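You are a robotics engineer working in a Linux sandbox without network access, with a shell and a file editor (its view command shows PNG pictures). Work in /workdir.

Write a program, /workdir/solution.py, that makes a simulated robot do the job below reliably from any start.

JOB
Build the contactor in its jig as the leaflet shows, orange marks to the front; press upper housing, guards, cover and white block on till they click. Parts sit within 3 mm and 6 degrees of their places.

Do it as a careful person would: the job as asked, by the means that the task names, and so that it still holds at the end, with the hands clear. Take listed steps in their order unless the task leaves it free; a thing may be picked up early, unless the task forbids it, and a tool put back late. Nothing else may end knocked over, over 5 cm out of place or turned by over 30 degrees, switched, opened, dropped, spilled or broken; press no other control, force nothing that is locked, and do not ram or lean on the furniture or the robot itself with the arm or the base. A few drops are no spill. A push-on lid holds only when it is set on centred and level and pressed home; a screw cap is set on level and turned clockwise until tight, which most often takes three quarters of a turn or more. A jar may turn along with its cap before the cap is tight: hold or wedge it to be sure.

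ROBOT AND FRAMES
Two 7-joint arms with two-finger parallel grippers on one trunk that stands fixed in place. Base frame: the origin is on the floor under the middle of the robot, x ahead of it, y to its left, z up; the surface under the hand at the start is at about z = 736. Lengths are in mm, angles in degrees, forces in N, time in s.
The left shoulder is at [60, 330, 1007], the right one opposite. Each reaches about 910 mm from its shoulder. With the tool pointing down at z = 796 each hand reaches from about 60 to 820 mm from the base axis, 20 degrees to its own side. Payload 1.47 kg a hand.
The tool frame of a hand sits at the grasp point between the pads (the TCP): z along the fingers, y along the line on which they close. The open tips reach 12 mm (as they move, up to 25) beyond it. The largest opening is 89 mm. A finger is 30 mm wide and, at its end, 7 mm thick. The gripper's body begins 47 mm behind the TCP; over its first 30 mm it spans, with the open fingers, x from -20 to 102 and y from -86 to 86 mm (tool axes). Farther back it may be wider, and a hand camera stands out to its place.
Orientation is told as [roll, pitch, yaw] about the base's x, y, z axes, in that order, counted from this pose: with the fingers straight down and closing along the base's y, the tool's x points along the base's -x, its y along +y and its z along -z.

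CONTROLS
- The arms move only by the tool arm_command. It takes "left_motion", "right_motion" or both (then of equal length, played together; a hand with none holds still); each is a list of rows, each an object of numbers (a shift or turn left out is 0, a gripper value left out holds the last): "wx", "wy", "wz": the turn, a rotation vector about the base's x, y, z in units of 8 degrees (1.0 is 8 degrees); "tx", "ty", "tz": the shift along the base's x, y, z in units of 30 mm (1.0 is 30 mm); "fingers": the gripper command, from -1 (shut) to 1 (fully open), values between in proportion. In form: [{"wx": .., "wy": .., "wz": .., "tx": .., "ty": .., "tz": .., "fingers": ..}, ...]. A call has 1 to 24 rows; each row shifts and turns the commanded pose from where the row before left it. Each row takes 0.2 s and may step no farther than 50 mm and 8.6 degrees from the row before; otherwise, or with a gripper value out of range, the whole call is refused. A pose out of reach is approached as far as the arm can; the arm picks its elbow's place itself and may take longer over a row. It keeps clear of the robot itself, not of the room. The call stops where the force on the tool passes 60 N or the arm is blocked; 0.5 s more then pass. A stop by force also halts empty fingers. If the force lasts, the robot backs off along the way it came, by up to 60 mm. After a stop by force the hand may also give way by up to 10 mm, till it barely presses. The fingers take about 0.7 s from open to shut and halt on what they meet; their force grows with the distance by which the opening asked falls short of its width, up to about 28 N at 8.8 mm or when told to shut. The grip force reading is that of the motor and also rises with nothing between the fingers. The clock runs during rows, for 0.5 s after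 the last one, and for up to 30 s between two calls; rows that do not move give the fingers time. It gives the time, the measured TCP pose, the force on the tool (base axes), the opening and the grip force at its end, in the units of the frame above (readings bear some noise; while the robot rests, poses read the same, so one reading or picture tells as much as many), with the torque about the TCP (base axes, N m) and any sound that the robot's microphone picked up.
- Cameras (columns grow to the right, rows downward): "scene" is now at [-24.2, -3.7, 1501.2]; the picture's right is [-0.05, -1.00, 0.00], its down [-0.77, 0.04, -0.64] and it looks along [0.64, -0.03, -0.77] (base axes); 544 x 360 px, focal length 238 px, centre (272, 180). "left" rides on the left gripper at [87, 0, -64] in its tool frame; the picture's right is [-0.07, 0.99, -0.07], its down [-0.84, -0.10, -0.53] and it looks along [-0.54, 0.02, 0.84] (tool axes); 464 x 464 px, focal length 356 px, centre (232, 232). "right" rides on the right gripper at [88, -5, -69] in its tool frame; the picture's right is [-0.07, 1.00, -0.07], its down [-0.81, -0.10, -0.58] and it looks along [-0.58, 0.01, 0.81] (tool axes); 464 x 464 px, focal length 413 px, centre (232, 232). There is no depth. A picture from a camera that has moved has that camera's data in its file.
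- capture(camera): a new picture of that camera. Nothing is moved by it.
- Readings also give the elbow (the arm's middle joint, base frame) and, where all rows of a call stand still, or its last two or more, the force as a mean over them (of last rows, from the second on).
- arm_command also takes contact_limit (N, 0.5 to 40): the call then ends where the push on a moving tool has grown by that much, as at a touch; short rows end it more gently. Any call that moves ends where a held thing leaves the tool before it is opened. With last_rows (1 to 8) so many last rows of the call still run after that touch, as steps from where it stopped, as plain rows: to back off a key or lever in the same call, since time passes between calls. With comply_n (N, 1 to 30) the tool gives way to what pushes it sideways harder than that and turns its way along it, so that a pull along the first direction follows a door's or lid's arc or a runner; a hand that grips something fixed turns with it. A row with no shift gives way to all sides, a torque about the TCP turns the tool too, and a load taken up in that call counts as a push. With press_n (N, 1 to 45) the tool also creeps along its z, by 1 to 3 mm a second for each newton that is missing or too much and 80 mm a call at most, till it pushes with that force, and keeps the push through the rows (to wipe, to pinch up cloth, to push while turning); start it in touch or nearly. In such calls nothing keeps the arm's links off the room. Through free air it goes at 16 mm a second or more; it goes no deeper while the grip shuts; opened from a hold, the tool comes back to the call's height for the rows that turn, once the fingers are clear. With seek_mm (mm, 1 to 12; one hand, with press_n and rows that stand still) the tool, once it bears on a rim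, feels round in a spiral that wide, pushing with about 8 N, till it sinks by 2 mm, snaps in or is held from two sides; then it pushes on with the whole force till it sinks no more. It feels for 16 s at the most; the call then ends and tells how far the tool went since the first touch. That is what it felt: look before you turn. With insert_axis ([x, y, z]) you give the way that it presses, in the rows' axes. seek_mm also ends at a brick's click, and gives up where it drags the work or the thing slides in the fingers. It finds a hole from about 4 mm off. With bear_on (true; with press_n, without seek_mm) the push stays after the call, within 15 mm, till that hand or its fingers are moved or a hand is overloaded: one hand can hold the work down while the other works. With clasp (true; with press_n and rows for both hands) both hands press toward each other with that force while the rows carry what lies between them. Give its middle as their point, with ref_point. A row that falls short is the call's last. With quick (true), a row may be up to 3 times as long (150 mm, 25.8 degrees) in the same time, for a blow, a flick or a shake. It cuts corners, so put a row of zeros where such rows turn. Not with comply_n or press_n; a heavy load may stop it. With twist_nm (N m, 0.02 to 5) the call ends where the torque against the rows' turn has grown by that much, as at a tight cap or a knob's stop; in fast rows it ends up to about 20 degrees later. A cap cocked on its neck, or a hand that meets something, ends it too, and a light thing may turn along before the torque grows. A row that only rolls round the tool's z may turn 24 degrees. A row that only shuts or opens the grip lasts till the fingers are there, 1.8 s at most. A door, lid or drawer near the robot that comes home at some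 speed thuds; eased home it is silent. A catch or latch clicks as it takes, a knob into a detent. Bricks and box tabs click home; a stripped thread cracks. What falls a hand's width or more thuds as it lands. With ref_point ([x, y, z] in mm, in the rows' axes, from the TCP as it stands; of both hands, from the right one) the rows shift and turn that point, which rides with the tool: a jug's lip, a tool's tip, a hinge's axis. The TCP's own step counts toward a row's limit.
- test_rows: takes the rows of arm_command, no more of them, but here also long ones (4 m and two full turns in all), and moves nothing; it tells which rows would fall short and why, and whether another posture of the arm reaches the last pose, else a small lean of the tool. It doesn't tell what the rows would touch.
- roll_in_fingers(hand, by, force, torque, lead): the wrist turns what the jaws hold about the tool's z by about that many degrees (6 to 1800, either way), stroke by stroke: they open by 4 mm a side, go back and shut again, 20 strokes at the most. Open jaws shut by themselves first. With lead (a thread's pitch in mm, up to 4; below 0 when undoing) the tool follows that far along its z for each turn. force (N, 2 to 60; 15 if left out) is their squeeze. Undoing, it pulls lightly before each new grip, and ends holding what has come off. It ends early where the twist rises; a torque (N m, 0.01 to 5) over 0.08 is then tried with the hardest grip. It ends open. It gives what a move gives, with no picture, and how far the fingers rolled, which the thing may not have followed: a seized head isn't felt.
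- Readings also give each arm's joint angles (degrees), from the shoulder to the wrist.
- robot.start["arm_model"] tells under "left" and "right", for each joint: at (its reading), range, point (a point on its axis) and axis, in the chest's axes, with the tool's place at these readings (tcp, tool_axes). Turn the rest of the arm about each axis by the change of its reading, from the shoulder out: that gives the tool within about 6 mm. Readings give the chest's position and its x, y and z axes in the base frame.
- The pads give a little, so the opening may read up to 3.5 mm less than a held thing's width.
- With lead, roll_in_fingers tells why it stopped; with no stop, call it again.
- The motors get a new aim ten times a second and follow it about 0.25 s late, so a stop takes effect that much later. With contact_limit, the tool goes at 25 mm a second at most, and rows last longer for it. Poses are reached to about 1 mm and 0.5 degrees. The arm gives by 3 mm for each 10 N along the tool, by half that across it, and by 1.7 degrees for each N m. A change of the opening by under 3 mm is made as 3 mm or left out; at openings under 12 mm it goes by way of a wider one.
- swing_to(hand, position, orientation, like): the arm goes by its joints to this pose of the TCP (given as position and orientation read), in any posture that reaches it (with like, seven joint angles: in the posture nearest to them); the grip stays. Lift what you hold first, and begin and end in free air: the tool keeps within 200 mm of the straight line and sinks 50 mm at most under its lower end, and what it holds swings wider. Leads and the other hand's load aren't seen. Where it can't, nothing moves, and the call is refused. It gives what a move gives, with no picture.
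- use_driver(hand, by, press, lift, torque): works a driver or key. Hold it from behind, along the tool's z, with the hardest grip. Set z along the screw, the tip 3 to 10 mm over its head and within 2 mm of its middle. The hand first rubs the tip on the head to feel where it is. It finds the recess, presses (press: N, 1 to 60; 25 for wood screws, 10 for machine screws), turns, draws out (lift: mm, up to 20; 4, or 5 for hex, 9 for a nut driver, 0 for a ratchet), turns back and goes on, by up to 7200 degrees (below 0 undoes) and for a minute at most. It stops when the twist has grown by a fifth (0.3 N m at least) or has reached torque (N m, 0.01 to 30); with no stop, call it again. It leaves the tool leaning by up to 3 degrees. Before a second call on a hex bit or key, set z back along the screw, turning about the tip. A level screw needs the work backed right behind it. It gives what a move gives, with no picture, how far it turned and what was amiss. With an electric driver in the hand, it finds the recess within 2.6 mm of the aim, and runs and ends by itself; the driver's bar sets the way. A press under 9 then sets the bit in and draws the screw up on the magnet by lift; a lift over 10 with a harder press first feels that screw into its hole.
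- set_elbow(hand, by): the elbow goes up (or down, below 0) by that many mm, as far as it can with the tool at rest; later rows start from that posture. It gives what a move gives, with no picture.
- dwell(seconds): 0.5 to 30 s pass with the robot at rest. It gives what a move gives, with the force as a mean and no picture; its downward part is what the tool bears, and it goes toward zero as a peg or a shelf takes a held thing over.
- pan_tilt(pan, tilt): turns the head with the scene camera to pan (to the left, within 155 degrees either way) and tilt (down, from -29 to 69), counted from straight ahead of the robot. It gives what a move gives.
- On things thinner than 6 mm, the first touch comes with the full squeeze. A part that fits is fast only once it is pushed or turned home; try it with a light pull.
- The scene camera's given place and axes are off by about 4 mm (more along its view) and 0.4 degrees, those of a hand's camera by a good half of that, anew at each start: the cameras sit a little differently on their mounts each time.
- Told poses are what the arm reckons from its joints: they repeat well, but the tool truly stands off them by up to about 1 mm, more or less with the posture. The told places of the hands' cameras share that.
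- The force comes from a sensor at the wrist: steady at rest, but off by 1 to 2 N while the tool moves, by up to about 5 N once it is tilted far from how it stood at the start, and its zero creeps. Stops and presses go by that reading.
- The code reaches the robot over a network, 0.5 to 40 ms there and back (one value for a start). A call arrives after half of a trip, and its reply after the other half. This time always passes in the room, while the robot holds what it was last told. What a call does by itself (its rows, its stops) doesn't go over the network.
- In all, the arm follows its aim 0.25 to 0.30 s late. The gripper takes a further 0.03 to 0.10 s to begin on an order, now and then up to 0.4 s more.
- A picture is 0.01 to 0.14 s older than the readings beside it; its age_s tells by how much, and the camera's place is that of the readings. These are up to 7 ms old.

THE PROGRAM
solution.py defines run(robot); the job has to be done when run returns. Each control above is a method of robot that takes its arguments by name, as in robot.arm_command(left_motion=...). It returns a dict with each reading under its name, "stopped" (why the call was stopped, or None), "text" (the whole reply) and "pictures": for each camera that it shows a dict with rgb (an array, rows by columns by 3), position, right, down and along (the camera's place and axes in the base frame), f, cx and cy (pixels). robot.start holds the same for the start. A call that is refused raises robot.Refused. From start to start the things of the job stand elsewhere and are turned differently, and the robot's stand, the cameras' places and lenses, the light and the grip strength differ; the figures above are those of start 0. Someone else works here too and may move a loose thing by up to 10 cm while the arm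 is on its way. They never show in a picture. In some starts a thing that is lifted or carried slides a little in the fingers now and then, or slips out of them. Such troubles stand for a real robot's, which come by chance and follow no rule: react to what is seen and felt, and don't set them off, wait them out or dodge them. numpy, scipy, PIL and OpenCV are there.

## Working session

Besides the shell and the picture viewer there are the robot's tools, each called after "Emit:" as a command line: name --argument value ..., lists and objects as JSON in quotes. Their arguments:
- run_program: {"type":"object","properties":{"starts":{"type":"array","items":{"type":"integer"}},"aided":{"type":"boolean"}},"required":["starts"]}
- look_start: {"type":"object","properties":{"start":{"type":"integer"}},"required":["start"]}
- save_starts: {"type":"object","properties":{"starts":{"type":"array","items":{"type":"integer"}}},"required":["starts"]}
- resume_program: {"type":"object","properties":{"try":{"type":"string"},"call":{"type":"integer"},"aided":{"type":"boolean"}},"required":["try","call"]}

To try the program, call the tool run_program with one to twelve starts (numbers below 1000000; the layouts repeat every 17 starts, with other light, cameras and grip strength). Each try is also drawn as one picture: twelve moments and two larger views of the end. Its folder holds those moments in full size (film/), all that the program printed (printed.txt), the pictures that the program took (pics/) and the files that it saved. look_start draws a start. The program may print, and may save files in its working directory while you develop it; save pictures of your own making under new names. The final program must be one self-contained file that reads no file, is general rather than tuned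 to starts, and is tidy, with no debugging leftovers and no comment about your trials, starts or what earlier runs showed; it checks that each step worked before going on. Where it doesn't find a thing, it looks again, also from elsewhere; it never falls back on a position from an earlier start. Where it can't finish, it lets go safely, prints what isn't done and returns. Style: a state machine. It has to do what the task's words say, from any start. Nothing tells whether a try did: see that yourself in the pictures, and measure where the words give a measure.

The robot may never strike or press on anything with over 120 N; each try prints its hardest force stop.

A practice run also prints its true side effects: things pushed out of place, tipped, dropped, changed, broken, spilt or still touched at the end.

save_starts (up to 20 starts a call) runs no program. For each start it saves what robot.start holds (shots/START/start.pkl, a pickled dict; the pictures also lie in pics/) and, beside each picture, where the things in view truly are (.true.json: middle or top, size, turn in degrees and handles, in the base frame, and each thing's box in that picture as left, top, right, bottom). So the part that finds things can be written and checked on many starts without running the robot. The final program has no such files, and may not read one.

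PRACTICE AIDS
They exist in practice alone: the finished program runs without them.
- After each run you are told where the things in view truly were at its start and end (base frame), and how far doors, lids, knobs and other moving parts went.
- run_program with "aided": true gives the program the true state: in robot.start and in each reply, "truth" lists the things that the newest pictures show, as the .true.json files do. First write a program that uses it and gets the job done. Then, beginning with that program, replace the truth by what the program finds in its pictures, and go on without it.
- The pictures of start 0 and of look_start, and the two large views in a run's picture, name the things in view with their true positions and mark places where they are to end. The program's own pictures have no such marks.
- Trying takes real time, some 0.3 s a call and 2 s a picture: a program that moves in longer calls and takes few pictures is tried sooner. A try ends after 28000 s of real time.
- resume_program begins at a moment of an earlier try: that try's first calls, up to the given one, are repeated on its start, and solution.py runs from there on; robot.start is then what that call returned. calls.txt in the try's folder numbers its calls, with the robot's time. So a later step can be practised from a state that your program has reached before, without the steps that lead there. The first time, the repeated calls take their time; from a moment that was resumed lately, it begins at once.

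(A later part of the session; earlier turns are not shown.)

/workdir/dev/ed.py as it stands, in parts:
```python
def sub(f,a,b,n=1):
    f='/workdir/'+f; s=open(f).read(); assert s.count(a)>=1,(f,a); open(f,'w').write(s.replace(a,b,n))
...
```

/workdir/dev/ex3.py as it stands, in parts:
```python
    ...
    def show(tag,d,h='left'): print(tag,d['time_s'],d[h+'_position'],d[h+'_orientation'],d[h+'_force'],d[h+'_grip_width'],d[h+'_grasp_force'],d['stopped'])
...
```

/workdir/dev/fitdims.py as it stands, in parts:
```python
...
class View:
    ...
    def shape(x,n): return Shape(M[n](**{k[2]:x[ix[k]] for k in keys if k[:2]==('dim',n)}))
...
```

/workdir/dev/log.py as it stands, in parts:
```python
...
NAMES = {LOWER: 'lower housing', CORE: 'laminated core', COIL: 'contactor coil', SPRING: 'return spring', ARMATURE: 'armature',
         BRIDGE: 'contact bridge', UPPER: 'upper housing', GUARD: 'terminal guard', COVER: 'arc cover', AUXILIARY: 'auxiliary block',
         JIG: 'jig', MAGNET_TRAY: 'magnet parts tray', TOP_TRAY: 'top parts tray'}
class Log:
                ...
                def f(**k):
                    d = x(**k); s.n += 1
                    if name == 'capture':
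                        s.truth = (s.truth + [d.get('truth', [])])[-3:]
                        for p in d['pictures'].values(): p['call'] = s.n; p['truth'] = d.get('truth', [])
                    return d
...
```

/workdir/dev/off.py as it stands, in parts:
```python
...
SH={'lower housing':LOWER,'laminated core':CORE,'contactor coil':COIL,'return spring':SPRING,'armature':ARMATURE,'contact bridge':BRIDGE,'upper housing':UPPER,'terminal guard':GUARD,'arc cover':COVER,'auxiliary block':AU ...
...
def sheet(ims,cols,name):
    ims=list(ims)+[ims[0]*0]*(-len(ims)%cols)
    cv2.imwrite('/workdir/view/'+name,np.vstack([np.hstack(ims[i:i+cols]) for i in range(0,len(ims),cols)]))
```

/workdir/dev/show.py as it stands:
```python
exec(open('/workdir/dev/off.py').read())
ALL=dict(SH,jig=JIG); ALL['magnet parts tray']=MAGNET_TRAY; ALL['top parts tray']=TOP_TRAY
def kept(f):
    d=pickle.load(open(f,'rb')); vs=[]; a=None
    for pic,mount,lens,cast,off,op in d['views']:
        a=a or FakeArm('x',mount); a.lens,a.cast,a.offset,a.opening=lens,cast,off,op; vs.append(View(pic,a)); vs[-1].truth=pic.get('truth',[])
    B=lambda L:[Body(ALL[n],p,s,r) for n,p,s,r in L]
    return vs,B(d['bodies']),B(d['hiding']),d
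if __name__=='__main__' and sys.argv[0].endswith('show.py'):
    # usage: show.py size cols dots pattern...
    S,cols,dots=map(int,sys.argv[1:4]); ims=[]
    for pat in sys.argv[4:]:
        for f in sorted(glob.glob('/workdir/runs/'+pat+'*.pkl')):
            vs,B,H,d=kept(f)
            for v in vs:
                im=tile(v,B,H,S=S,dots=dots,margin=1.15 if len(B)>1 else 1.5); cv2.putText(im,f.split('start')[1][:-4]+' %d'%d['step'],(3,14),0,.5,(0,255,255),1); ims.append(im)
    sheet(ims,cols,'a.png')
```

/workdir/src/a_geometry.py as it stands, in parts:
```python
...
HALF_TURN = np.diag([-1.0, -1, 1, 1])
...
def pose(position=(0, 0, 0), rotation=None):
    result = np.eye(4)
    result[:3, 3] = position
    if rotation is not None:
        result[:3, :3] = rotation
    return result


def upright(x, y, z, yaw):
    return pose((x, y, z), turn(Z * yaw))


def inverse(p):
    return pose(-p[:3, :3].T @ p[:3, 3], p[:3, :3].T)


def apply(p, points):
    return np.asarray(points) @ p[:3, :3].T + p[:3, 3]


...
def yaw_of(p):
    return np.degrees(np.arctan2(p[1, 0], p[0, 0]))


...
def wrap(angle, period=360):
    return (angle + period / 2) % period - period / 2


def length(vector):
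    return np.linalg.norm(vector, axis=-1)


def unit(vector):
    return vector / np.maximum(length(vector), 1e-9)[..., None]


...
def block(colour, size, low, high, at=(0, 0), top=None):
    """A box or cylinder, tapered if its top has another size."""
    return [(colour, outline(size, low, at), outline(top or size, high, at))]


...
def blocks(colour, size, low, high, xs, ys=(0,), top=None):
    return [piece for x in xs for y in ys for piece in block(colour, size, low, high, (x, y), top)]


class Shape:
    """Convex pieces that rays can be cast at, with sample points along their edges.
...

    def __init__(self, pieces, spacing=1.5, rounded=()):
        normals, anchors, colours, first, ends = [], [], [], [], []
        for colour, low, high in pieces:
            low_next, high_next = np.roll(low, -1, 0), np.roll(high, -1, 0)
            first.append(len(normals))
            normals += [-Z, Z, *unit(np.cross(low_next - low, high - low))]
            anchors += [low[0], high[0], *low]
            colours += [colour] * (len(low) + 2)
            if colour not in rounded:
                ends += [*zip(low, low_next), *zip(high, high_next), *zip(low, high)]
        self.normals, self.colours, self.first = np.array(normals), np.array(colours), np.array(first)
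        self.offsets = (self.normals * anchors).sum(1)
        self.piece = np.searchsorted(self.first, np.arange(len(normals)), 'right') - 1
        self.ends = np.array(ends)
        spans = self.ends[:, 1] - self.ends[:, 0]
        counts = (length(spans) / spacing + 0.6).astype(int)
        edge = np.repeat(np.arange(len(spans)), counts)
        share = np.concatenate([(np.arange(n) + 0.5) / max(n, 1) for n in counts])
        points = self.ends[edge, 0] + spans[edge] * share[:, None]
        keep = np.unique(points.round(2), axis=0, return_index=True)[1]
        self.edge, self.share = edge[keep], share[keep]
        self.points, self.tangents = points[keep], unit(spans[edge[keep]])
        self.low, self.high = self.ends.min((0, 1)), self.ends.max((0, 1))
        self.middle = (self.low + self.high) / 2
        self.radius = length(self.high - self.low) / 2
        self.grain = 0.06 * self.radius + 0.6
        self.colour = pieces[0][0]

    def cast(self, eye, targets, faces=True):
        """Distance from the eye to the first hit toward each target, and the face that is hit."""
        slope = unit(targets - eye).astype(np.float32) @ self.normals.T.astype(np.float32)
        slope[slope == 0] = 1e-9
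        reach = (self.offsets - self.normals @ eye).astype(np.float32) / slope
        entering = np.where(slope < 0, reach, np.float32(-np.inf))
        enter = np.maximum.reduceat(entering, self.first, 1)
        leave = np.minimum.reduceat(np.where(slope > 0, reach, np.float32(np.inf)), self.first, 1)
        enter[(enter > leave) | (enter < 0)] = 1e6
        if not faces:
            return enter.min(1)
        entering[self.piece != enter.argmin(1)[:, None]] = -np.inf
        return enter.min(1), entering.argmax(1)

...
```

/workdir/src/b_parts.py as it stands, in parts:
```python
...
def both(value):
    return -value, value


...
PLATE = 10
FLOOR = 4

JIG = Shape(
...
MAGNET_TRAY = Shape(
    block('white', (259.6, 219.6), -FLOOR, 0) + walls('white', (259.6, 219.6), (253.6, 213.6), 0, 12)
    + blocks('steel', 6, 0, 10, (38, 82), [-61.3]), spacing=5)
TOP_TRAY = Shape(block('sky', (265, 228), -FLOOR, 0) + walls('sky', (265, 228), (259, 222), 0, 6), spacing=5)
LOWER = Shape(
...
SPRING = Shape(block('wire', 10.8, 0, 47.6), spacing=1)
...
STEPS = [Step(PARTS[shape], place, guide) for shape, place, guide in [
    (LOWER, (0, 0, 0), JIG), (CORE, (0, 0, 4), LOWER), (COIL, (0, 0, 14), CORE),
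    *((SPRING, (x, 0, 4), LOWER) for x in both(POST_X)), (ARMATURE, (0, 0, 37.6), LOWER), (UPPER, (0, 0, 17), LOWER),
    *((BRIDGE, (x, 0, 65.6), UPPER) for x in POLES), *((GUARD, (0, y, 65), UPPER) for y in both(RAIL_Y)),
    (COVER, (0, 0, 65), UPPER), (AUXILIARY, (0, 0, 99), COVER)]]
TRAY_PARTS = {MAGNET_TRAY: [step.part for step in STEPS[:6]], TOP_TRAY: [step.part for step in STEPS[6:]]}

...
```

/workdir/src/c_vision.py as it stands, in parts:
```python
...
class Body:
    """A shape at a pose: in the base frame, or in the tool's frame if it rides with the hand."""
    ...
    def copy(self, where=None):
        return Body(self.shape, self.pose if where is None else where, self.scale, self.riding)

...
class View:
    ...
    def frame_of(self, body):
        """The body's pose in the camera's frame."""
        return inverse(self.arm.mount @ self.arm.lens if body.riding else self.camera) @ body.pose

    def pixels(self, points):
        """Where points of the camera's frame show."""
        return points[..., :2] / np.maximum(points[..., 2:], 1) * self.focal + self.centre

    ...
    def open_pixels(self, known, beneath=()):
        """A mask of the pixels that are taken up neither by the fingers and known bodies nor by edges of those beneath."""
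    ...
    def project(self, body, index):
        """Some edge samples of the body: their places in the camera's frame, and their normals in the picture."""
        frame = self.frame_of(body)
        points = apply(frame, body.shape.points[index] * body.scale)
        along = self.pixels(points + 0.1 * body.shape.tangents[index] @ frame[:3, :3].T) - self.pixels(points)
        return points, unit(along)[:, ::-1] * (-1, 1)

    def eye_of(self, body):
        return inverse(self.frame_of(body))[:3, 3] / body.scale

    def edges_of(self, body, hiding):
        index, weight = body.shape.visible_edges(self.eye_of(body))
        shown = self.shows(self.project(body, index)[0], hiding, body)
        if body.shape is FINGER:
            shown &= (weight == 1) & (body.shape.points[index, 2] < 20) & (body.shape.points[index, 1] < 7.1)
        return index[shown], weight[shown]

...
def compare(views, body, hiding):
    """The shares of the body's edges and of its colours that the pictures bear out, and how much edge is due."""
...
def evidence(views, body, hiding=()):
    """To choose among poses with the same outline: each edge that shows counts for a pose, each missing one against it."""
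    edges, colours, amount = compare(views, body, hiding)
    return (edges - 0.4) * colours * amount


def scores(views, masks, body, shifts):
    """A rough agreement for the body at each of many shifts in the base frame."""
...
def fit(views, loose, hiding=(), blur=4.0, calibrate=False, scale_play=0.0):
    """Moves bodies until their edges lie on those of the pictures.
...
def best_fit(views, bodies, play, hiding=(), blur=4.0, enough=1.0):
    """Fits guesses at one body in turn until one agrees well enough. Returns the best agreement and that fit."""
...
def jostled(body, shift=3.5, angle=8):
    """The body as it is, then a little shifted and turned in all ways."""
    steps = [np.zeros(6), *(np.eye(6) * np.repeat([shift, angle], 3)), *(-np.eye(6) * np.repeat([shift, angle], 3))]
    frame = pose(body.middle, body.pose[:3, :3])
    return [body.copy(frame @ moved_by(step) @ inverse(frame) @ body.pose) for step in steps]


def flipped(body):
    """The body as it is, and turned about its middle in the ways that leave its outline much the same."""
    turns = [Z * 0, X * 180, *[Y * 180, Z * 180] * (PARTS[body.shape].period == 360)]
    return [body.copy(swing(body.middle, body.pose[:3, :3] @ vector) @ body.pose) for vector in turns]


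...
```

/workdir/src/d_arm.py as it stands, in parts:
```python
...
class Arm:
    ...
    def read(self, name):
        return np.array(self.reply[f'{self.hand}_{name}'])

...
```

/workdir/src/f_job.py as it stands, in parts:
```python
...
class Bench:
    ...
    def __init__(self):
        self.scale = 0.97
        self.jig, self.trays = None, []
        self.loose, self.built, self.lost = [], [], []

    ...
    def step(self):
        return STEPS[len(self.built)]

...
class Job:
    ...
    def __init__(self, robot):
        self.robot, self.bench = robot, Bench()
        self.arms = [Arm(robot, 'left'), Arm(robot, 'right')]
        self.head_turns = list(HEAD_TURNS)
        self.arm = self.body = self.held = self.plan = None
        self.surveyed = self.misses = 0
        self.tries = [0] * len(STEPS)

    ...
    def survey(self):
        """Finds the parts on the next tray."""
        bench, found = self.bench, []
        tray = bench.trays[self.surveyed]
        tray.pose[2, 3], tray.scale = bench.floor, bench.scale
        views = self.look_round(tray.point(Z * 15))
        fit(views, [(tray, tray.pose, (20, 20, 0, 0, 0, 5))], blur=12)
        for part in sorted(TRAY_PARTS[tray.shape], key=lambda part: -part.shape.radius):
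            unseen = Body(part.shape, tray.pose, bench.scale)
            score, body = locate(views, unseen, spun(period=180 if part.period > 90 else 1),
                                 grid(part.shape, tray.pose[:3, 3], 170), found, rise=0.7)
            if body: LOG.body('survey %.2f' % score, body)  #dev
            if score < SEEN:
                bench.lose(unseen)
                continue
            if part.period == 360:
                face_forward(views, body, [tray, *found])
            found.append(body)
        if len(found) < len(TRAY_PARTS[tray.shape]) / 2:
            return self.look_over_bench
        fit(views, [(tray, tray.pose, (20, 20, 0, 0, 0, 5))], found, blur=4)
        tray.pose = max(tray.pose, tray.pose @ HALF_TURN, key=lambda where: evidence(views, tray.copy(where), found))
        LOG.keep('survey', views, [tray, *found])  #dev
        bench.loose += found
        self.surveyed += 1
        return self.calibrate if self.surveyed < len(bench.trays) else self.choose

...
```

View /workdir/view/a.png

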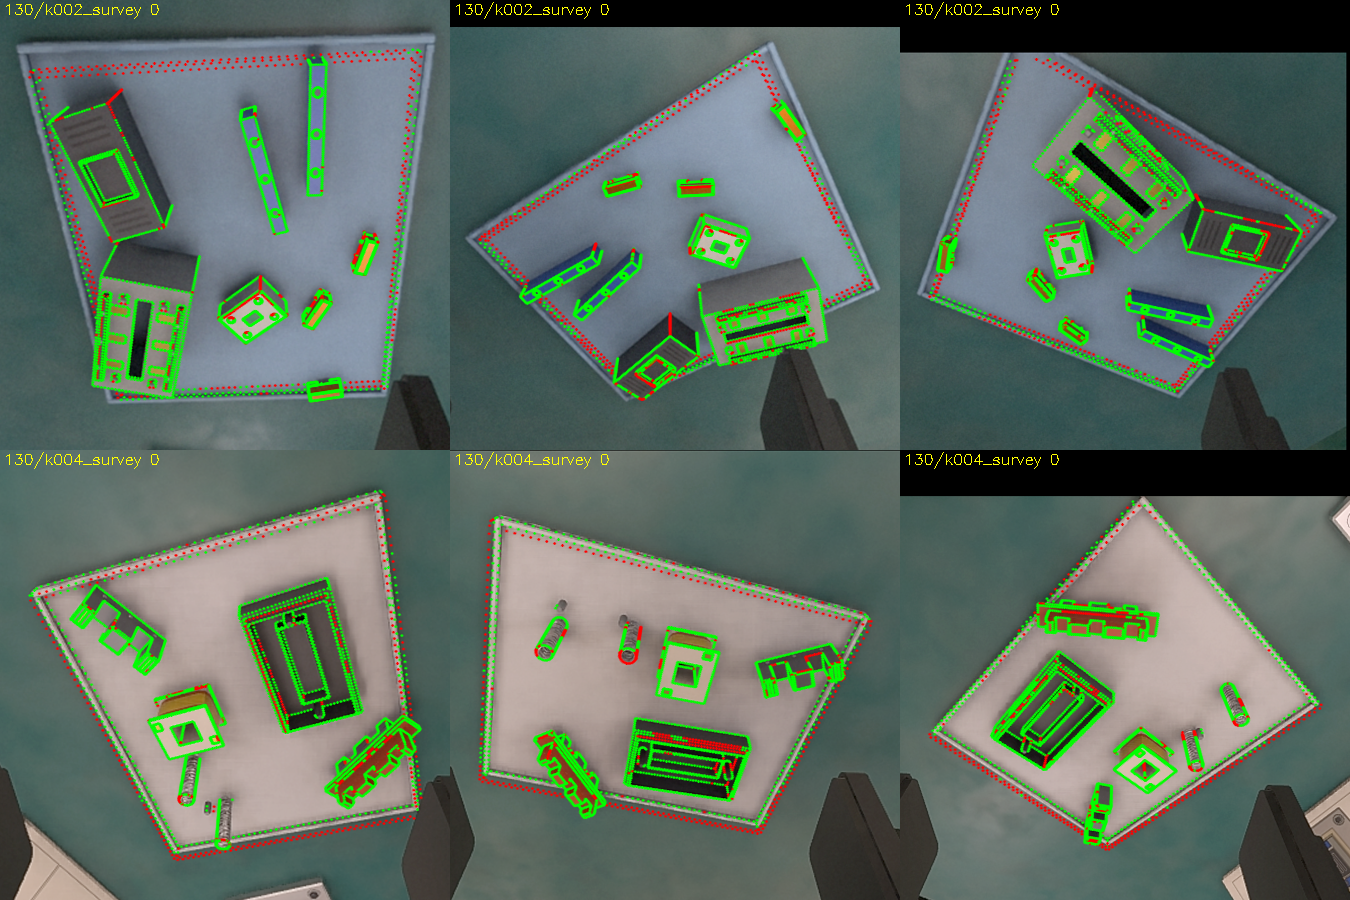

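```bash
cd /workdir && rm -rf dev/src_014 && cp -r src dev/src_014 && cat > /tmp/e1.py <<'E'
exec(open('/workdir/dev/ed.py').read())
sub('a_geometry.py',"""    def __init__(self, pieces, spacing=1.5, rounded=()):
        normals,""","""    def __init__(self, pieces, spacing=1.5, rounded=()):
        self.pieces, self.spacing = pieces, spacing
        normals,""")
sub('a_geometry.py',"""    def cast(self, eye, targets, faces=True):""","""    def stretched(self, factors):
        return Shape([(colour, low * factors, high * factors) for colour, low, high in self.pieces], self.spacing)

    def cast(self, eye, targets, faces=True):""")
sub('b_parts.py',"TRAY_PARTS = {MAGNET_TRAY: [step.part for step in STEPS[:6]], TOP_TRAY: [step.part for step in STEPS[6:]]}",
"TRAY_PARTS = {MAGNET_TRAY.colour: [step.part for step in STEPS[:6]], TOP_TRAY.colour: [step.part for step in STEPS[6:]]}")
open('/workdir/src/c_vision.py','a').write('''

def measure_tray(views, tray, parts):
    """Gives the tray the place and size at which the pictures have its four rims."""
    masks, shifts, rims = [view.open_pixels(parts) for view in views], np.arange(-30, 30, 0.5), []
    bar = Shape(block(tray.shape.colour, (3, 150), 0, tray.shape.high[2], (-1.5, 0)))
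    for yaw, span in zip((0, 90, 180, 270), [*tray.shape.high[:2] * tray.scale] * 2):
        rim = Body(bar, tray.pose @ upright(0, 0, 0, yaw) @ pose(X * span), tray.scale)
        rims.append(span + shifts[scores(views, masks, rim, np.outer(shifts, rim.pose[:3, 0])).argmax()])
    ahead, behind = np.reshape(rims, (2, 2))
    tray.pose = tray.pose @ pose((*(ahead - behind) / 2, 0))
    tray.shape = tray.shape.stretched((*(ahead + behind) / 2 / tray.scale / tray.shape.high[:2], 1))
    fit(views, [(tray, tray.pose, (1, 1, 0, 0, 0, 2))], parts, blur=2)
    tray.pose = max(tray.pose, tray.pose @ HALF_TURN, key=lambda where: evidence(views, tray.copy(where), parts))
''')
sub('f_job.py',"""        fit(views, [(tray, tray.pose, (20, 20, 0, 0, 0, 5))], found, blur=4)
        tray.pose = max(tray.pose, tray.pose @ HALF_TURN, key=lambda where: evidence(views, tray.copy(where), found))
""","""        measure_tray(views, tray, found)
""")
s=open('/workdir/src/f_job.py').read().replace('TRAY_PARTS[tray.shape]','TRAY_PARTS[tray.shape.colour]'); open('/workdir/src/f_job.py','w').write(s)
E
cat dev/ed.py; python /tmp/e1.py; cat > dev/t27.py <<'E'
exec(open('/workdir/dev/show.py').read())
def tray(f):
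    vs,B,H,d=kept(f); t=B[0]; T=[x for v in vs for x in v.truth if x['name']==('magnet parts tray' if t.shape.colour=='white' else 'top parts tray')]
    if not T: return ''
    T=T[0]; r=np.random.default_rng(1); t.pose=t.pose@upright(*r.normal(size=2)*6,0,r.normal()*2)
    fit(vs, [(t, t.pose, (20, 20, 0, 0, 0, 5))], blur=12); y0=wrap(yaw_of(t.pose)-T['yaw'],90)
    measure_tray(vs,t,B[1:]); sz=t.shape.high[:2]*2*t.scale
    if abs(wrap(yaw_of(t.pose)-T['yaw'],180))>45: sz=sz[::-1]
    N={v:k for k,v in SH.items()}; A=[x for v in vs for x in v.truth]
    off=np.median([min((b.middle-x['centre'] for x in A if x['name']==N[b.shape]),key=length) for b in B[1:]],0)
    return '%s %s %s %s %.1f %.1f'%(f.split('start')[1][:3],t.shape.colour[0],(t.middle-T['centre']-off)[:2].round().astype(int),(sz-T['size'][:2]).round().astype(int),y0,wrap(yaw_of(t.pose)-T['yaw'],90))
if __name__=='__main__':
    from multiprocessing import Pool
    print(*Pool(2).map(tray,sorted(glob.glob('runs/'+sys.argv[1]+'/k*survey.pkl'))),sep=' | ')
E
time python dev/t27.py '01[34]*'; cat dev/log.py | cut -c1-240
```

```text
def sub(f,a,b,n=1):
    f='/workdir/'+f; s=open(f).read(); assert s.count(a)>=1,(f,a); open(f,'w').write(s.replace(a,b,n))
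def between(f,a,b,new):
    f='/workdir/'+f; s=open(f).read(); i=s.index(a); j=s.index(b,i+1) if b else len(s); open(f,'w').write(s[:i]+new+s[j:])


import pickle, time, traceback
np.set_printoptions(precision=1, suppress=True, linewidth=170)
NAMES = {LOWER: 'lower housing', CORE: 'laminated core', COIL: 'contactor coil', SPRING: 'return spring', ARMATURE: 'armature',
         BRIDGE: 'contact bridge', UPPER: 'upper housing', GUARD: 'terminal guard', COVER: 'arc cover', AUXILIARY: 'auxiliary block',
         JIG: 'jig', MAGNET_TRAY: 'magnet parts tray', TOP_TRAY: 'top parts tray'}
class Log:
    def __init__(s): s.f = None; s.truth = []; s.n = 0; s.k = 0; s.bears = []
    def __call__(s, *a):
        s.f.write(' '.join('%.2f' % x if isinstance(x, (float, np.floating)) else str(x) for x in a) + '\n'); s.f.flush()
    def wrap(s, robot):
        s.f = open('log.txt', 'w'); s.keys = set(robot.start) | {'truth', 'left_mean force', 'right_mean force'} | {h + " joints allow a turn about the tool's z of" for h in ('left', 'right')}
        class R:
            def __getattr__(r, name):
                x = getattr(robot, name)
                if name in ('start', 'Refused'): return x
                def f(**k):
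                    d = x(**k); s.n += 1
                    if name == 'capture':
                        s.truth = (s.truth + [d.get('truth', [])])[-3:]
                        for p in d['pictures'].values(): p['call'] = s.n; p['truth'] = d.get('truth', [])
                    return d
                return f
        return R()
    def call(s, arm, rows, options):
        d = arm.reply
        s('    #%d t%.0f' % (s.n, d['time_s']), arm.hand[0], len(rows), *options.items(), arm.read('position'), 'F', arm.read('force'), 'w', arm.opening, 'j', arm.read('joint angles').round().astype(int),
          ('TOUCH' if 'as much as was asked' in (d['stopped'] or '') else (d['stopped'] or '')[:90]), *['%s: %s' % (k, d[k]) for k in d if k not in s.keys and not k.startswith('stop')])
    def body(s, tag, b):
        T = [t for L in s.truth[-1:] for t in L if t['name'] == NAMES[b.shape]] or [t for L in s.truth for t in L if t['name'] == NAMES[b.shape]]
        if not T: return s(tag, NAMES[b.shape], b.middle, yaw_of(b.pose), 'tilt', tilt_of(b.pose))
        t = min(T, key=lambda t: length(b.middle - t['centre']))
        s(tag, NAMES[b.shape], t['centre'], 'err', b.middle - t['centre'], wrap(yaw_of(b.pose) - t['yaw'], PARTS[b.shape].period), 'tilt', tilt_of(b.pose), t['tilt'])
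    def error(s, b):
        return min([length(b.middle - t['centre']) for L in s.truth[-1:] for t in L if t['name'] == NAMES[b.shape]], default=99)
    def spoil(s, tool): return tool
    def sabotage(s, when, goal=None): pass
    def bear(s, arm, force):
        s('    # bear', force[2], arm.read('force') - force, arm.read('ft_torque').tolist(), arm.tool[:3, 3], lean_of(arm.tool), arm.reply.get('heard', ''))
    def keep(s, tag, views, bodies, hiding=(), **more):
        B = lambda L: [(NAMES[b.shape], b.pose.copy(), b.scale, b.riding) for b in L]
        s.k += 1
        pickle.dump(dict(more, tag=tag, step=len(s.job.bench.built), views=[(v.source, v.arm.mount, v.arm.lens, v.arm.cast, v.arm.offset, v.opening) for v in views],
                         bodies=B(bodies), hiding=B([b for b in hiding if b not in bodies])), open('k%03d_%s.pkl' % (s.k, tag), 'wb'))
LOG = Log()
_view_init = View.__init__
def _init(v, picture, arm=None):
    _view_init(v, picture, arm); v.source = picture; v.opening = arm.opening if arm else None
View.__init__ = _init
_run = run
def run(robot):
    try: _run(robot)
    except Exception: LOG(traceback.format_exc()); print(traceback.format_exc()[-600:])
    LOG('cpu', time.process_time())Traceback (most recent call last):
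  File "/tmp/e1.py", line 2, in <module>
    sub('a_geometry.py',"""    def __init__(self, pieces, spacing=1.5, rounded=()):
    ~~~^^^^^^^^^^^^^^^^^^^^^^^^^^^^^^^^^^^^^^^^^^^^^^^^^^^^^^^^^^^^^^^^^^^^^^^^^^^^
            normals,""","""    def __init__(self, pieces, spacing=1.5, rounded=()):
            ^^^^^^^^^^^^^^^^^^^^^^^^^^^^^^^^^^^^^^^^^^^^^^^^^^^^^^^^^^^^^^^^^^^^^^^
            self.pieces, self.spacing = pieces, spacing
            ^^^^^^^^^^^^^^^^^^^^^^^^^^^^^^^^^^^^^^^^^^^
            normals,""")
            ^^^^^^^^^^^^
  File "<string>", line 2, in sub
FileNotFoundError: [Errno 2] No such file or directory: '/workdir/a_geometry.py'
multiprocessing.pool.RemoteTraceback: 
"""
Traceback (most recent call last):
  File "/workdir/dev/t27.py", line 7, in tray
    measure_tray(vs,t,B[1:]); sz=t.shape.high[:2]*2*t.scale
    ^^^^^^^^^^^^
NameError: name 'measure_tray' is not defined
"""

The above exception was the direct cause of the following exception:

Traceback (most recent call last):
  File "/workdir/dev/t27.py", line 14, in <module>
    print(*Pool(2).map(tray,sorted(glob.glob('runs/'+sys.argv[1]+'/k*survey.pkl'))),sep=' | ')
           ~~~~~~~~~~~^^^^^^^^^^^^^^^^^^^^^^^^^^^^^^^^^^^^^^^^^^^^^^^^^^^^^^^^^^^^^
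NameError: name 'measure_tray' is not defined

real	0m1.132s
user	0m1.782s
sys	0m0.067s
```

```bash
cd /workdir && cat > dev/ed.py <<'E'
def _p(f): return '/workdir/'+(f if '/' in f else 'src/'+f)
def sub(f,a,b,n=1):
    f=_p(f); s=open(f).read(); assert s.count(a)>=1,(f,a); open(f,'w').write(s.replace(a,b,n))
def between(f,a,b,new):
    f=_p(f); s=open(f).read(); i=s.index(a); j=s.index(b,i+1) if b else len(s); open(f,'w').write(s[:i]+new+s[j:])
E
python /tmp/e1.py; python - <<'E'
exec(open('/workdir/dev/ed.py').read())
sub('dev/log.py',"B = lambda L: [(NAMES[b.shape], ","B = lambda L: [(NAMES.get(b.shape) or (b.shape.colour, b.shape.high), ")
sub('dev/show.py',"B=lambda L:[Body(ALL[n],p,s,r)","def S(n):\n        if isinstance(n,str): return ALL[n]\n        t=MAGNET_TRAY if n[0]=='white' else TOP_TRAY; return t.stretched(n[1]/t.high)\n    B=lambda L:[Body(S(n),p,s,r)")
E
time python dev/t27.py '01[34]*'
```

```text
multiprocessing.pool.RemoteTraceback: 
"""
Traceback (most recent call last):
  File "/workdir/dev/t27.py", line 10, in tray
    off=np.median([min((b.middle-x['centre'] for x in A if x['name']==N[b.shape]),key=length) for b in B[1:]],0)
                   ~~~^^^^^^^^^^^^^^^^^^^^^^^^^^^^^^^^^^^^^^^^^^^^^^^^^^^^^^^^^^^^^^^^^^^^^^^
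ValueError: min() iterable argument is empty
"""

The above exception was the direct cause of the following exception:

Traceback (most recent call last):
  File "/workdir/dev/t27.py", line 14, in <module>
    print(*Pool(2).map(tray,sorted(glob.glob('runs/'+sys.argv[1]+'/k*survey.pkl'))),sep=' | ')
           ~~~~~~~~~~~^^^^^^^^^^^^^^^^^^^^^^^^^^^^^^^^^^^^^^^^^^^^^^^^^^^^^^^^^^^^^
ValueError: min() iterable argument is empty

real	0m9.538s
user	0m18.010s
sys	0m0.435s
```

```bash
cd /workdir && sed -i 's/,key=length) for b/,key=length,default=Z*0) for b/' dev/t27.py; time python dev/t27.py '01[34]*' 2>&1 | tail -3
```

```text
103 s [-2  0] [-9 -5] -0.4 -0.4 | 103 w [0 0] [-7 -2] -0.2 -0.1 | 105 s [0 0] [-3 -2] 1.5 0.5 | 105 w [-2  0] [-8 -4] 0.4 0.3 | 106 s [0 1] [-6 -3] 0.3 0.3 | 106 w [-2 -1] [-7 -5] 0.3 0.3 | 108 s [0 0] [-3 -2] -0.0 0.0 | 108 w [-2  0] [-9 -4] -0.5 -0.5 | 110 s [0 0] [-1 -1] 0.4 0.3 | 110 w [0 0] [-11  -6] 0.3 0.2 | 111 s [-1  0] [-3 -2] 0.3 0.3 | 111 w [-2 -1] [-4 -4] 0.2 0.1 | 112 s [0 1] [-3  0] 0.1 0.2 | 112 w [-1 -1] [-10  -7] -0.1 -0.1 | 113 s [ 0 -1] [-3 -1] 0.1 -0.1 | 113 w [443  32] [-33  34] -9.8 -9.8 | 114 s [0 1] [-4 -3] 0.3 0.3 | 114 w [2 0] [-9 -6] 0.1 0.1 | 116 s [1 0] [-3 -3] -1.4 -0.7 | 116 w [-1  0] [-7 -6] -0.4 -0.4 | 117 s [0 0] [-3 -3] -0.7 -0.9 | 117 w [1 1] [-8 -7] -0.1 -0.1 | 118 s [0 0] [-3 -2] -0.4 -0.4 | 118 w [0 2] [-7 -7] 0.5 0.4 | 119 s [-1  0] [-4 -2] -1.0 -0.1 | 119 w [-3  0] [-10  -5] 0.3 0.2 | 124 s [-1  0] [-3 -1] 0.4 0.4 | 124 w [-3  0] [-6 -7] 0.5 0.4 | 125 s [-1  1] [-3 -2] -0.0 -0.0 | 125 w [1 1] [-6 -3] -0.6 -0.4 | 130 s [0 0] [-3 -2] 0.3 -0.1 | 130 w [-3  1] [-7 -5] 0.3 0.2 | 132 s [ 0 -1] [-3 -2] -0.1 -0.1 | 132 w [0 0] [-9 -6] 0.4 0.5 | 135 s [ 0 -1] [-1 -1] 0.2 -0.3 | 135 w [1 1] [-8 -6] 0.5 0.4
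real	0m12.211s
user	0m21.702s
sys	0m0.521s
```

```bash
cd /workdir && python - <<'E'
exec(open('/workdir/dev/ed.py').read())
between('c_vision.py',"def measure_tray","    ahead, behind",'''def measure_tray(views, tray, parts):
    """Gives the tray the place and size at which the pictures have its four rims."""
    masks, shifts, rims = [view.open_pixels(parts) for view in views], np.arange(-30, 30), []
    bar = Shape(block(tray.shape.colour, (3, 150), -FLOOR, tray.shape.high[2], (-1.5, 0)))
    for yaw, span in zip((0, 90, 180, 270), [*tray.shape.high[:2] * tray.scale] * 2):
        rim = Body(bar, tray.pose @ upright(0, 0, 0, yaw) @ pose(X * span), tray.scale)
        rough = shifts[scores(views, masks, rim, np.outer(shifts, rim.pose[:3, 0])).argmax()]
        rims.append(span + max(rough + np.arange(-3, 7, 0.5),
                               key=lambda shift: compare(views, rim.copy(rim.pose @ pose(X * shift)), parts)[0]))
''')
E
time python dev/t27.py '01[34]*' 2>&1 | tail -3; python - <<'E'
exec(open('/workdir/dev/show.py').read())
ims=[]
for f in ('014_start135/k004_survey','014_start130/k004_survey','014_start130/k002_survey'):
    vs,B,H,d=kept('runs/'+f+'.pkl'); t=B[0]; measure_tray(vs,t,B[1:])
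    for v in vs[:2]:
        C=v.pixels(apply(v.frame_of(t),np.array([(a,b,0) for a in both(t.shape.high[0]) for b in both(t.shape.high[1])])*t.scale)); C=C[np.argsort(length(C-(232,300)))[:2]]
        i,w=v.edges_of(t,B); uv=v.pixels(v.project(t,i)[0])
        for c in C:
            S=300;r=40;k=2*r/S
            im=np.ascontiguousarray(cv2.warpAffine(v.raw,np.array([[k,0,c[0]-r],[0,k,c[1]-r]]),(S,S),flags=cv2.INTER_CUBIC|cv2.WARP_INVERSE_MAP)[...,::-1])
            for p in (uv-c+r)/k: cv2.circle(im,(int(p[0]*8),int(p[1]*8)),10,(0,0,255),-1,cv2.LINE_AA,3)
            ims.append(im)
sheet(ims,4,'a.png')
E
```

```text
103 s [0 0] [-2  0] -0.4 -0.2 | 103 w [-3  3] [-2  0] -0.2 -0.3 | 105 s [0 0] [1 0] 1.5 0.7 | 105 w [-1  0] [-8 -3] 0.4 0.3 | 106 s [0 0] [0 1] 0.3 0.4 | 106 w [-2  1] [-8 -3] 0.3 0.6 | 108 s [0 0] [0 0] -0.0 0.1 | 108 w [ 0 -1] [-8 -7] -0.5 -0.5 | 110 s [0 0] [0 0] 0.4 0.3 | 110 w [-1  1] [-8 -5] 0.3 0.2 | 111 s [-1  0] [-2 -1] 0.3 0.3 | 111 w [-2  0] [-7 -2] 0.2 0.2 | 112 s [0 0] [-1  0] 0.1 0.2 | 112 w [-2 -1] [-8 -4] -0.1 -0.1 | 113 s [ 0 -1] [-2 -1] 0.1 -0.1 | 113 w [444  30] [-31  43] -9.8 -10.1 | 114 s [0 0] [0 0] 0.3 0.3 | 114 w [0 0] [-8 -8] 0.1 0.1 | 116 s [0 0] [-1 -1] -1.4 0.1 | 116 w [-2  0] [-8 -4] -0.4 -0.5 | 117 s [0 0] [0 0] -0.7 -0.5 | 117 w [1 2] [-7 -7] -0.1 -0.1 | 118 s [ 0 -1] [1 1] -0.4 -0.4 | 118 w [0 0] [-8 -8] 0.5 0.4 | 119 s [0 0] [-1 -1] -1.0 -0.1 | 119 w [-3  0] [-9 -3] 0.3 0.3 | 124 s [0 0] [0 1] 0.4 0.4 | 124 w [-2  2] [-5 -3] 0.5 0.3 | 125 s [0 0] [-1  0] -0.0 0.0 | 125 w [-1  1] [-9 -7] -0.6 -0.4 | 130 s [0 0] [-1 -1] 0.3 -0.1 | 130 w [-2  1] [-8 -3] 0.3 0.0 | 132 s [0 0] [1 0] -0.1 -0.1 | 132 w [1 2] [-7 -7] 0.4 0.4 | 135 s [ 0 -1] [1 0] 0.2 -0.3 | 135 w [-1  1] [-8 -7] 0.5 0.5
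real	0m24.227s
user	0m42.854s
sys	0m0.420s
```

View /workdir/view/a.png

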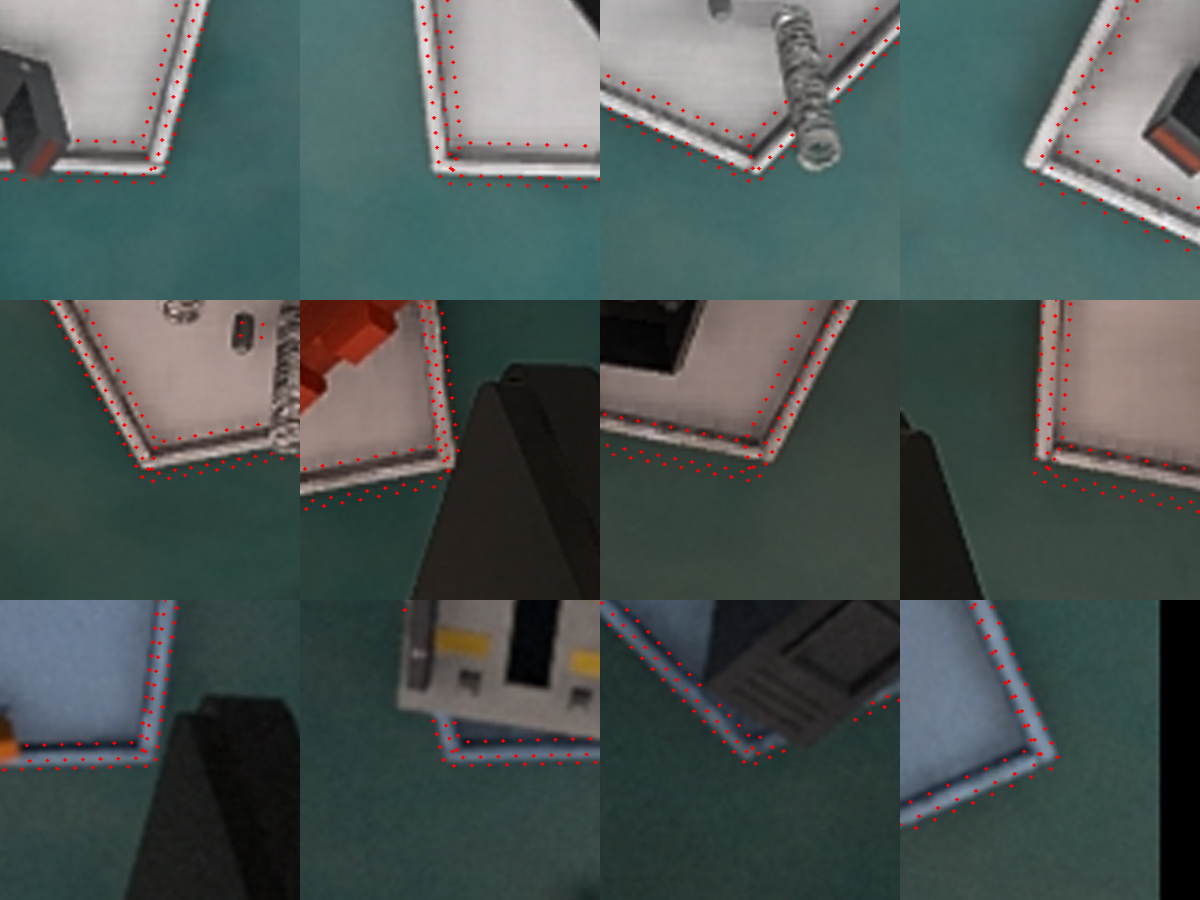

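```bash
cd /workdir && python - <<'E'
exec(open('/workdir/dev/ed.py').read())
sub('b_parts.py',"(253.6, 213.6), 0, 12)\n    + blocks('steel', 6, 0, 10,","(253.6, 213.6), 0, 6)\n    + blocks('steel', 6, 0, 12,")
sub('c_vision.py',"-FLOOR, tray.shape.high[2], (-1.5, 0))","-FLOOR, RIM, (-1.5, 0))")
sub('b_parts.py',"FLOOR = 4\n","FLOOR, RIM = 4, 6\n")
sub('b_parts.py',"213.6), 0, 6)","213.6), 0, RIM)"); sub('b_parts.py',"222), 0, 6)","222), 0, RIM)")
sub('c_vision.py',"np.arange(-3, 7, 0.5)","np.arange(-2, 4, 0.5)")
E
time python dev/t27.py '01[34]*' 2>&1 | tail -3 | tr '|' '\n' | grep ' w ' | tr '\n' '|'; python - <<'E'
exec(open('/workdir/dev/show.py').read())
PEG=Shape(block('steel',6,0,12),spacing=1)
for f in sorted(glob.glob('runs/014*/k004_survey.pkl')):
    vs,B,H,d=kept(f); t=B[0]; measure_tray(vs,t,B[1:]); o=[]
    for x in (38,82):
        s,b=best_fit(vs,jostled(Body(PEG,t.pose@pose(np.array((x,-61.3,0))*t.scale),t.scale),3,0),(3,3,1,0,0,0),B[1:],blur=2)
        o+=['%.2f'%s,(inverse(t.pose)@b.pose)[:3,3]/t.scale]
    print(*o,[((inverse(t.pose)@b.pose)[:2,3]/t.scale).round() for b in B if b.shape is SPRING])
E
```

```text
 103 w [0 0] [0 0] -0.1 -0.1 | 105 w [0 0] [-1  1] 0.3 0.3 | 106 w [-1  0] [-1  1] 0.4 0.4 | 108 w [ 0 -1] [-1  1] -0.4 -0.4 | 110 w [0 0] [-2 -1] 0.2 0.2 | 111 w [0 0] [0 1] 0.2 0.2 | 112 w [0 0] [0 0] -0.1 -0.1 | 113 w [447  29] [-29  36] -9.8 -9.8 | 114 w [ 0 -1] [1 0] 0.3 0.3 | 116 w [ 0 -1] [-1  0] -0.4 -0.4 | 117 w [0 0] [ 0 -1] -0.1 -0.2 | 118 w [-1  0] [1 0] 0.4 0.5 | 119 w [-1 -1] [0 0] 0.2 0.2 | 124 w [-2  0] [0 1] 0.4 0.3 | 125 w [0 0] [-1  0] -0.4 -0.4 | 130 w [0 0] [0 0] 0.2 0.1 | 132 w [0 0] [-3 -2] 0.4 0.5 | 135 w [0 0] [0 0] 0.4 0.4|0.63 [ 37.21 -61.44  -2.77] 0.62 [ 81.37 -61.31  -2.88] [array([ 66., -60.]), array([ 26., -81.])]
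0.62 [ 37.44 -63.04  -2.9 ] 0.72 [ 81.58 -62.65  -3.06] [array([102., -47.]), array([ 33., -75.])]
0.76 [ 37.84 -61.69  -2.71] 0.78 [ 81.85 -61.57  -2.81] [array([ 76., -33.]), array([ 49., -49.])]
0.59 [ 37.84 -61.9   -0.33] 0.67 [ 81.87 -61.82  -3.17] [array([ 82., -46.]), array([ 30., -57.])]
0.72 [ 38.01 -61.26  -0.19] 0.71 [ 81.38 -61.53  -2.82] [array([110., -54.]), array([ 48., -61.])]
0.76 [ 37.54 -61.04  -2.57] 0.75 [ 81.34 -61.06  -2.8 ] [array([ 25., -84.]), array([105., -60.])]
real	0m17.297s
user	0m30.727s
sys	0m0.428s
```

```bash
cd /workdir && python - <<'E'
exec(open('/workdir/dev/ed.py').read())
sub('b_parts.py',"    + blocks('steel', 6, 0, 12, (38, 82), [-61.3]), spacing=5)","    + blocks('steel', 6, 0, 9, (38, 82), [-61.5]) + blocks('steel', 6, 9, 12, (38, 82), [-61.5], top=3), spacing=5)")
E
python - <<'E'
exec(open('/workdir/dev/show.py').read())
# seam height and slot of the guard: rectified views of faces
ims=[]
for f,flip in (('014_start125/k071_ident',0),('014_start130/k064_ident',1),('014_start119/k082_close',1),('014_start119/k070_close',0),('014_start132/k066_ident',0)):
    vs,(g,),H,d=kept('runs/'+f+'.pkl'); g=flipped(g)[flip]; s,g=best_fit(vs,[g],(3,3,3,5,5,5))
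    for v in vs:
        e=v.eye_of(g); y=4.35*np.sign(e[1]); zs=np.arange(0,23,.25); xs=np.arange(-30,30)
        P=np.array([(x,y,z) for z in zs for x in xs]); uv=v.pixels(apply(v.frame_of(g),P*g.scale)).reshape(len(zs),-1,2).astype(np.float32)
        pr=cv2.remap(v.raw.astype(np.float32),uv,None,cv2.INTER_CUBIC).mean((1,2)); dd=(cv2.medianBlur(pr.astype(np.float32)[:,None],5)[:,0]*0+np.median(pr)-pr)[12:-12]
        print(f[9:17],'eye',unit(e),'seam',zs[12+dd.argmax()],'%.0f'%dd.max())
        if e[2]<0:
            P=np.array([(x,y,0) for y in np.arange(-7,7,.1) for x in np.arange(-42,42,.1)]); uv=v.pixels(apply(v.frame_of(g),P*g.scale)).reshape(140,-1,2).astype(np.float32)
            ims.append((255*(cv2.remap(v.raw,uv,None,cv2.INTER_CUBIC)[...,::-1]/255.)**.6).astype(np.uint8))
sheet(ims[:6],1,'a.png')
E
```

```text
125/k071 eye [-0.04  0.82 -0.57] seam 7.5 14
125/k071 eye [0.52 0.81 0.28] seam 7.25 10
125/k071 eye [-0.47  0.81  0.36] seam 7.0 10
130/k064 eye [ 0.33 -0.85  0.41] seam 6.75 11
130/k064 eye [-0.49 -0.86  0.15] seam 7.5 10
130/k064 eye [ 0.16 -0.88 -0.44] seam 7.5 14
119/k082 eye [-0.52  0.04 -0.86] seam 15.0 0
119/k082 eye [-0.01 -0.49 -0.87] seam 19.75 11
119/k070 eye [-0.48 -0.01  0.88] seam 3.0 1
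119/k070 eye [-0.01  0.46  0.89] seam 7.5 19
132/k066 eye [0.21 0.81 0.54] seam 7.25 13
132/k066 eye [ 0.34  0.85 -0.41] seam 7.5 6
132/k066 eye [-0.55  0.83 -0.02] seam 7.25 12
```

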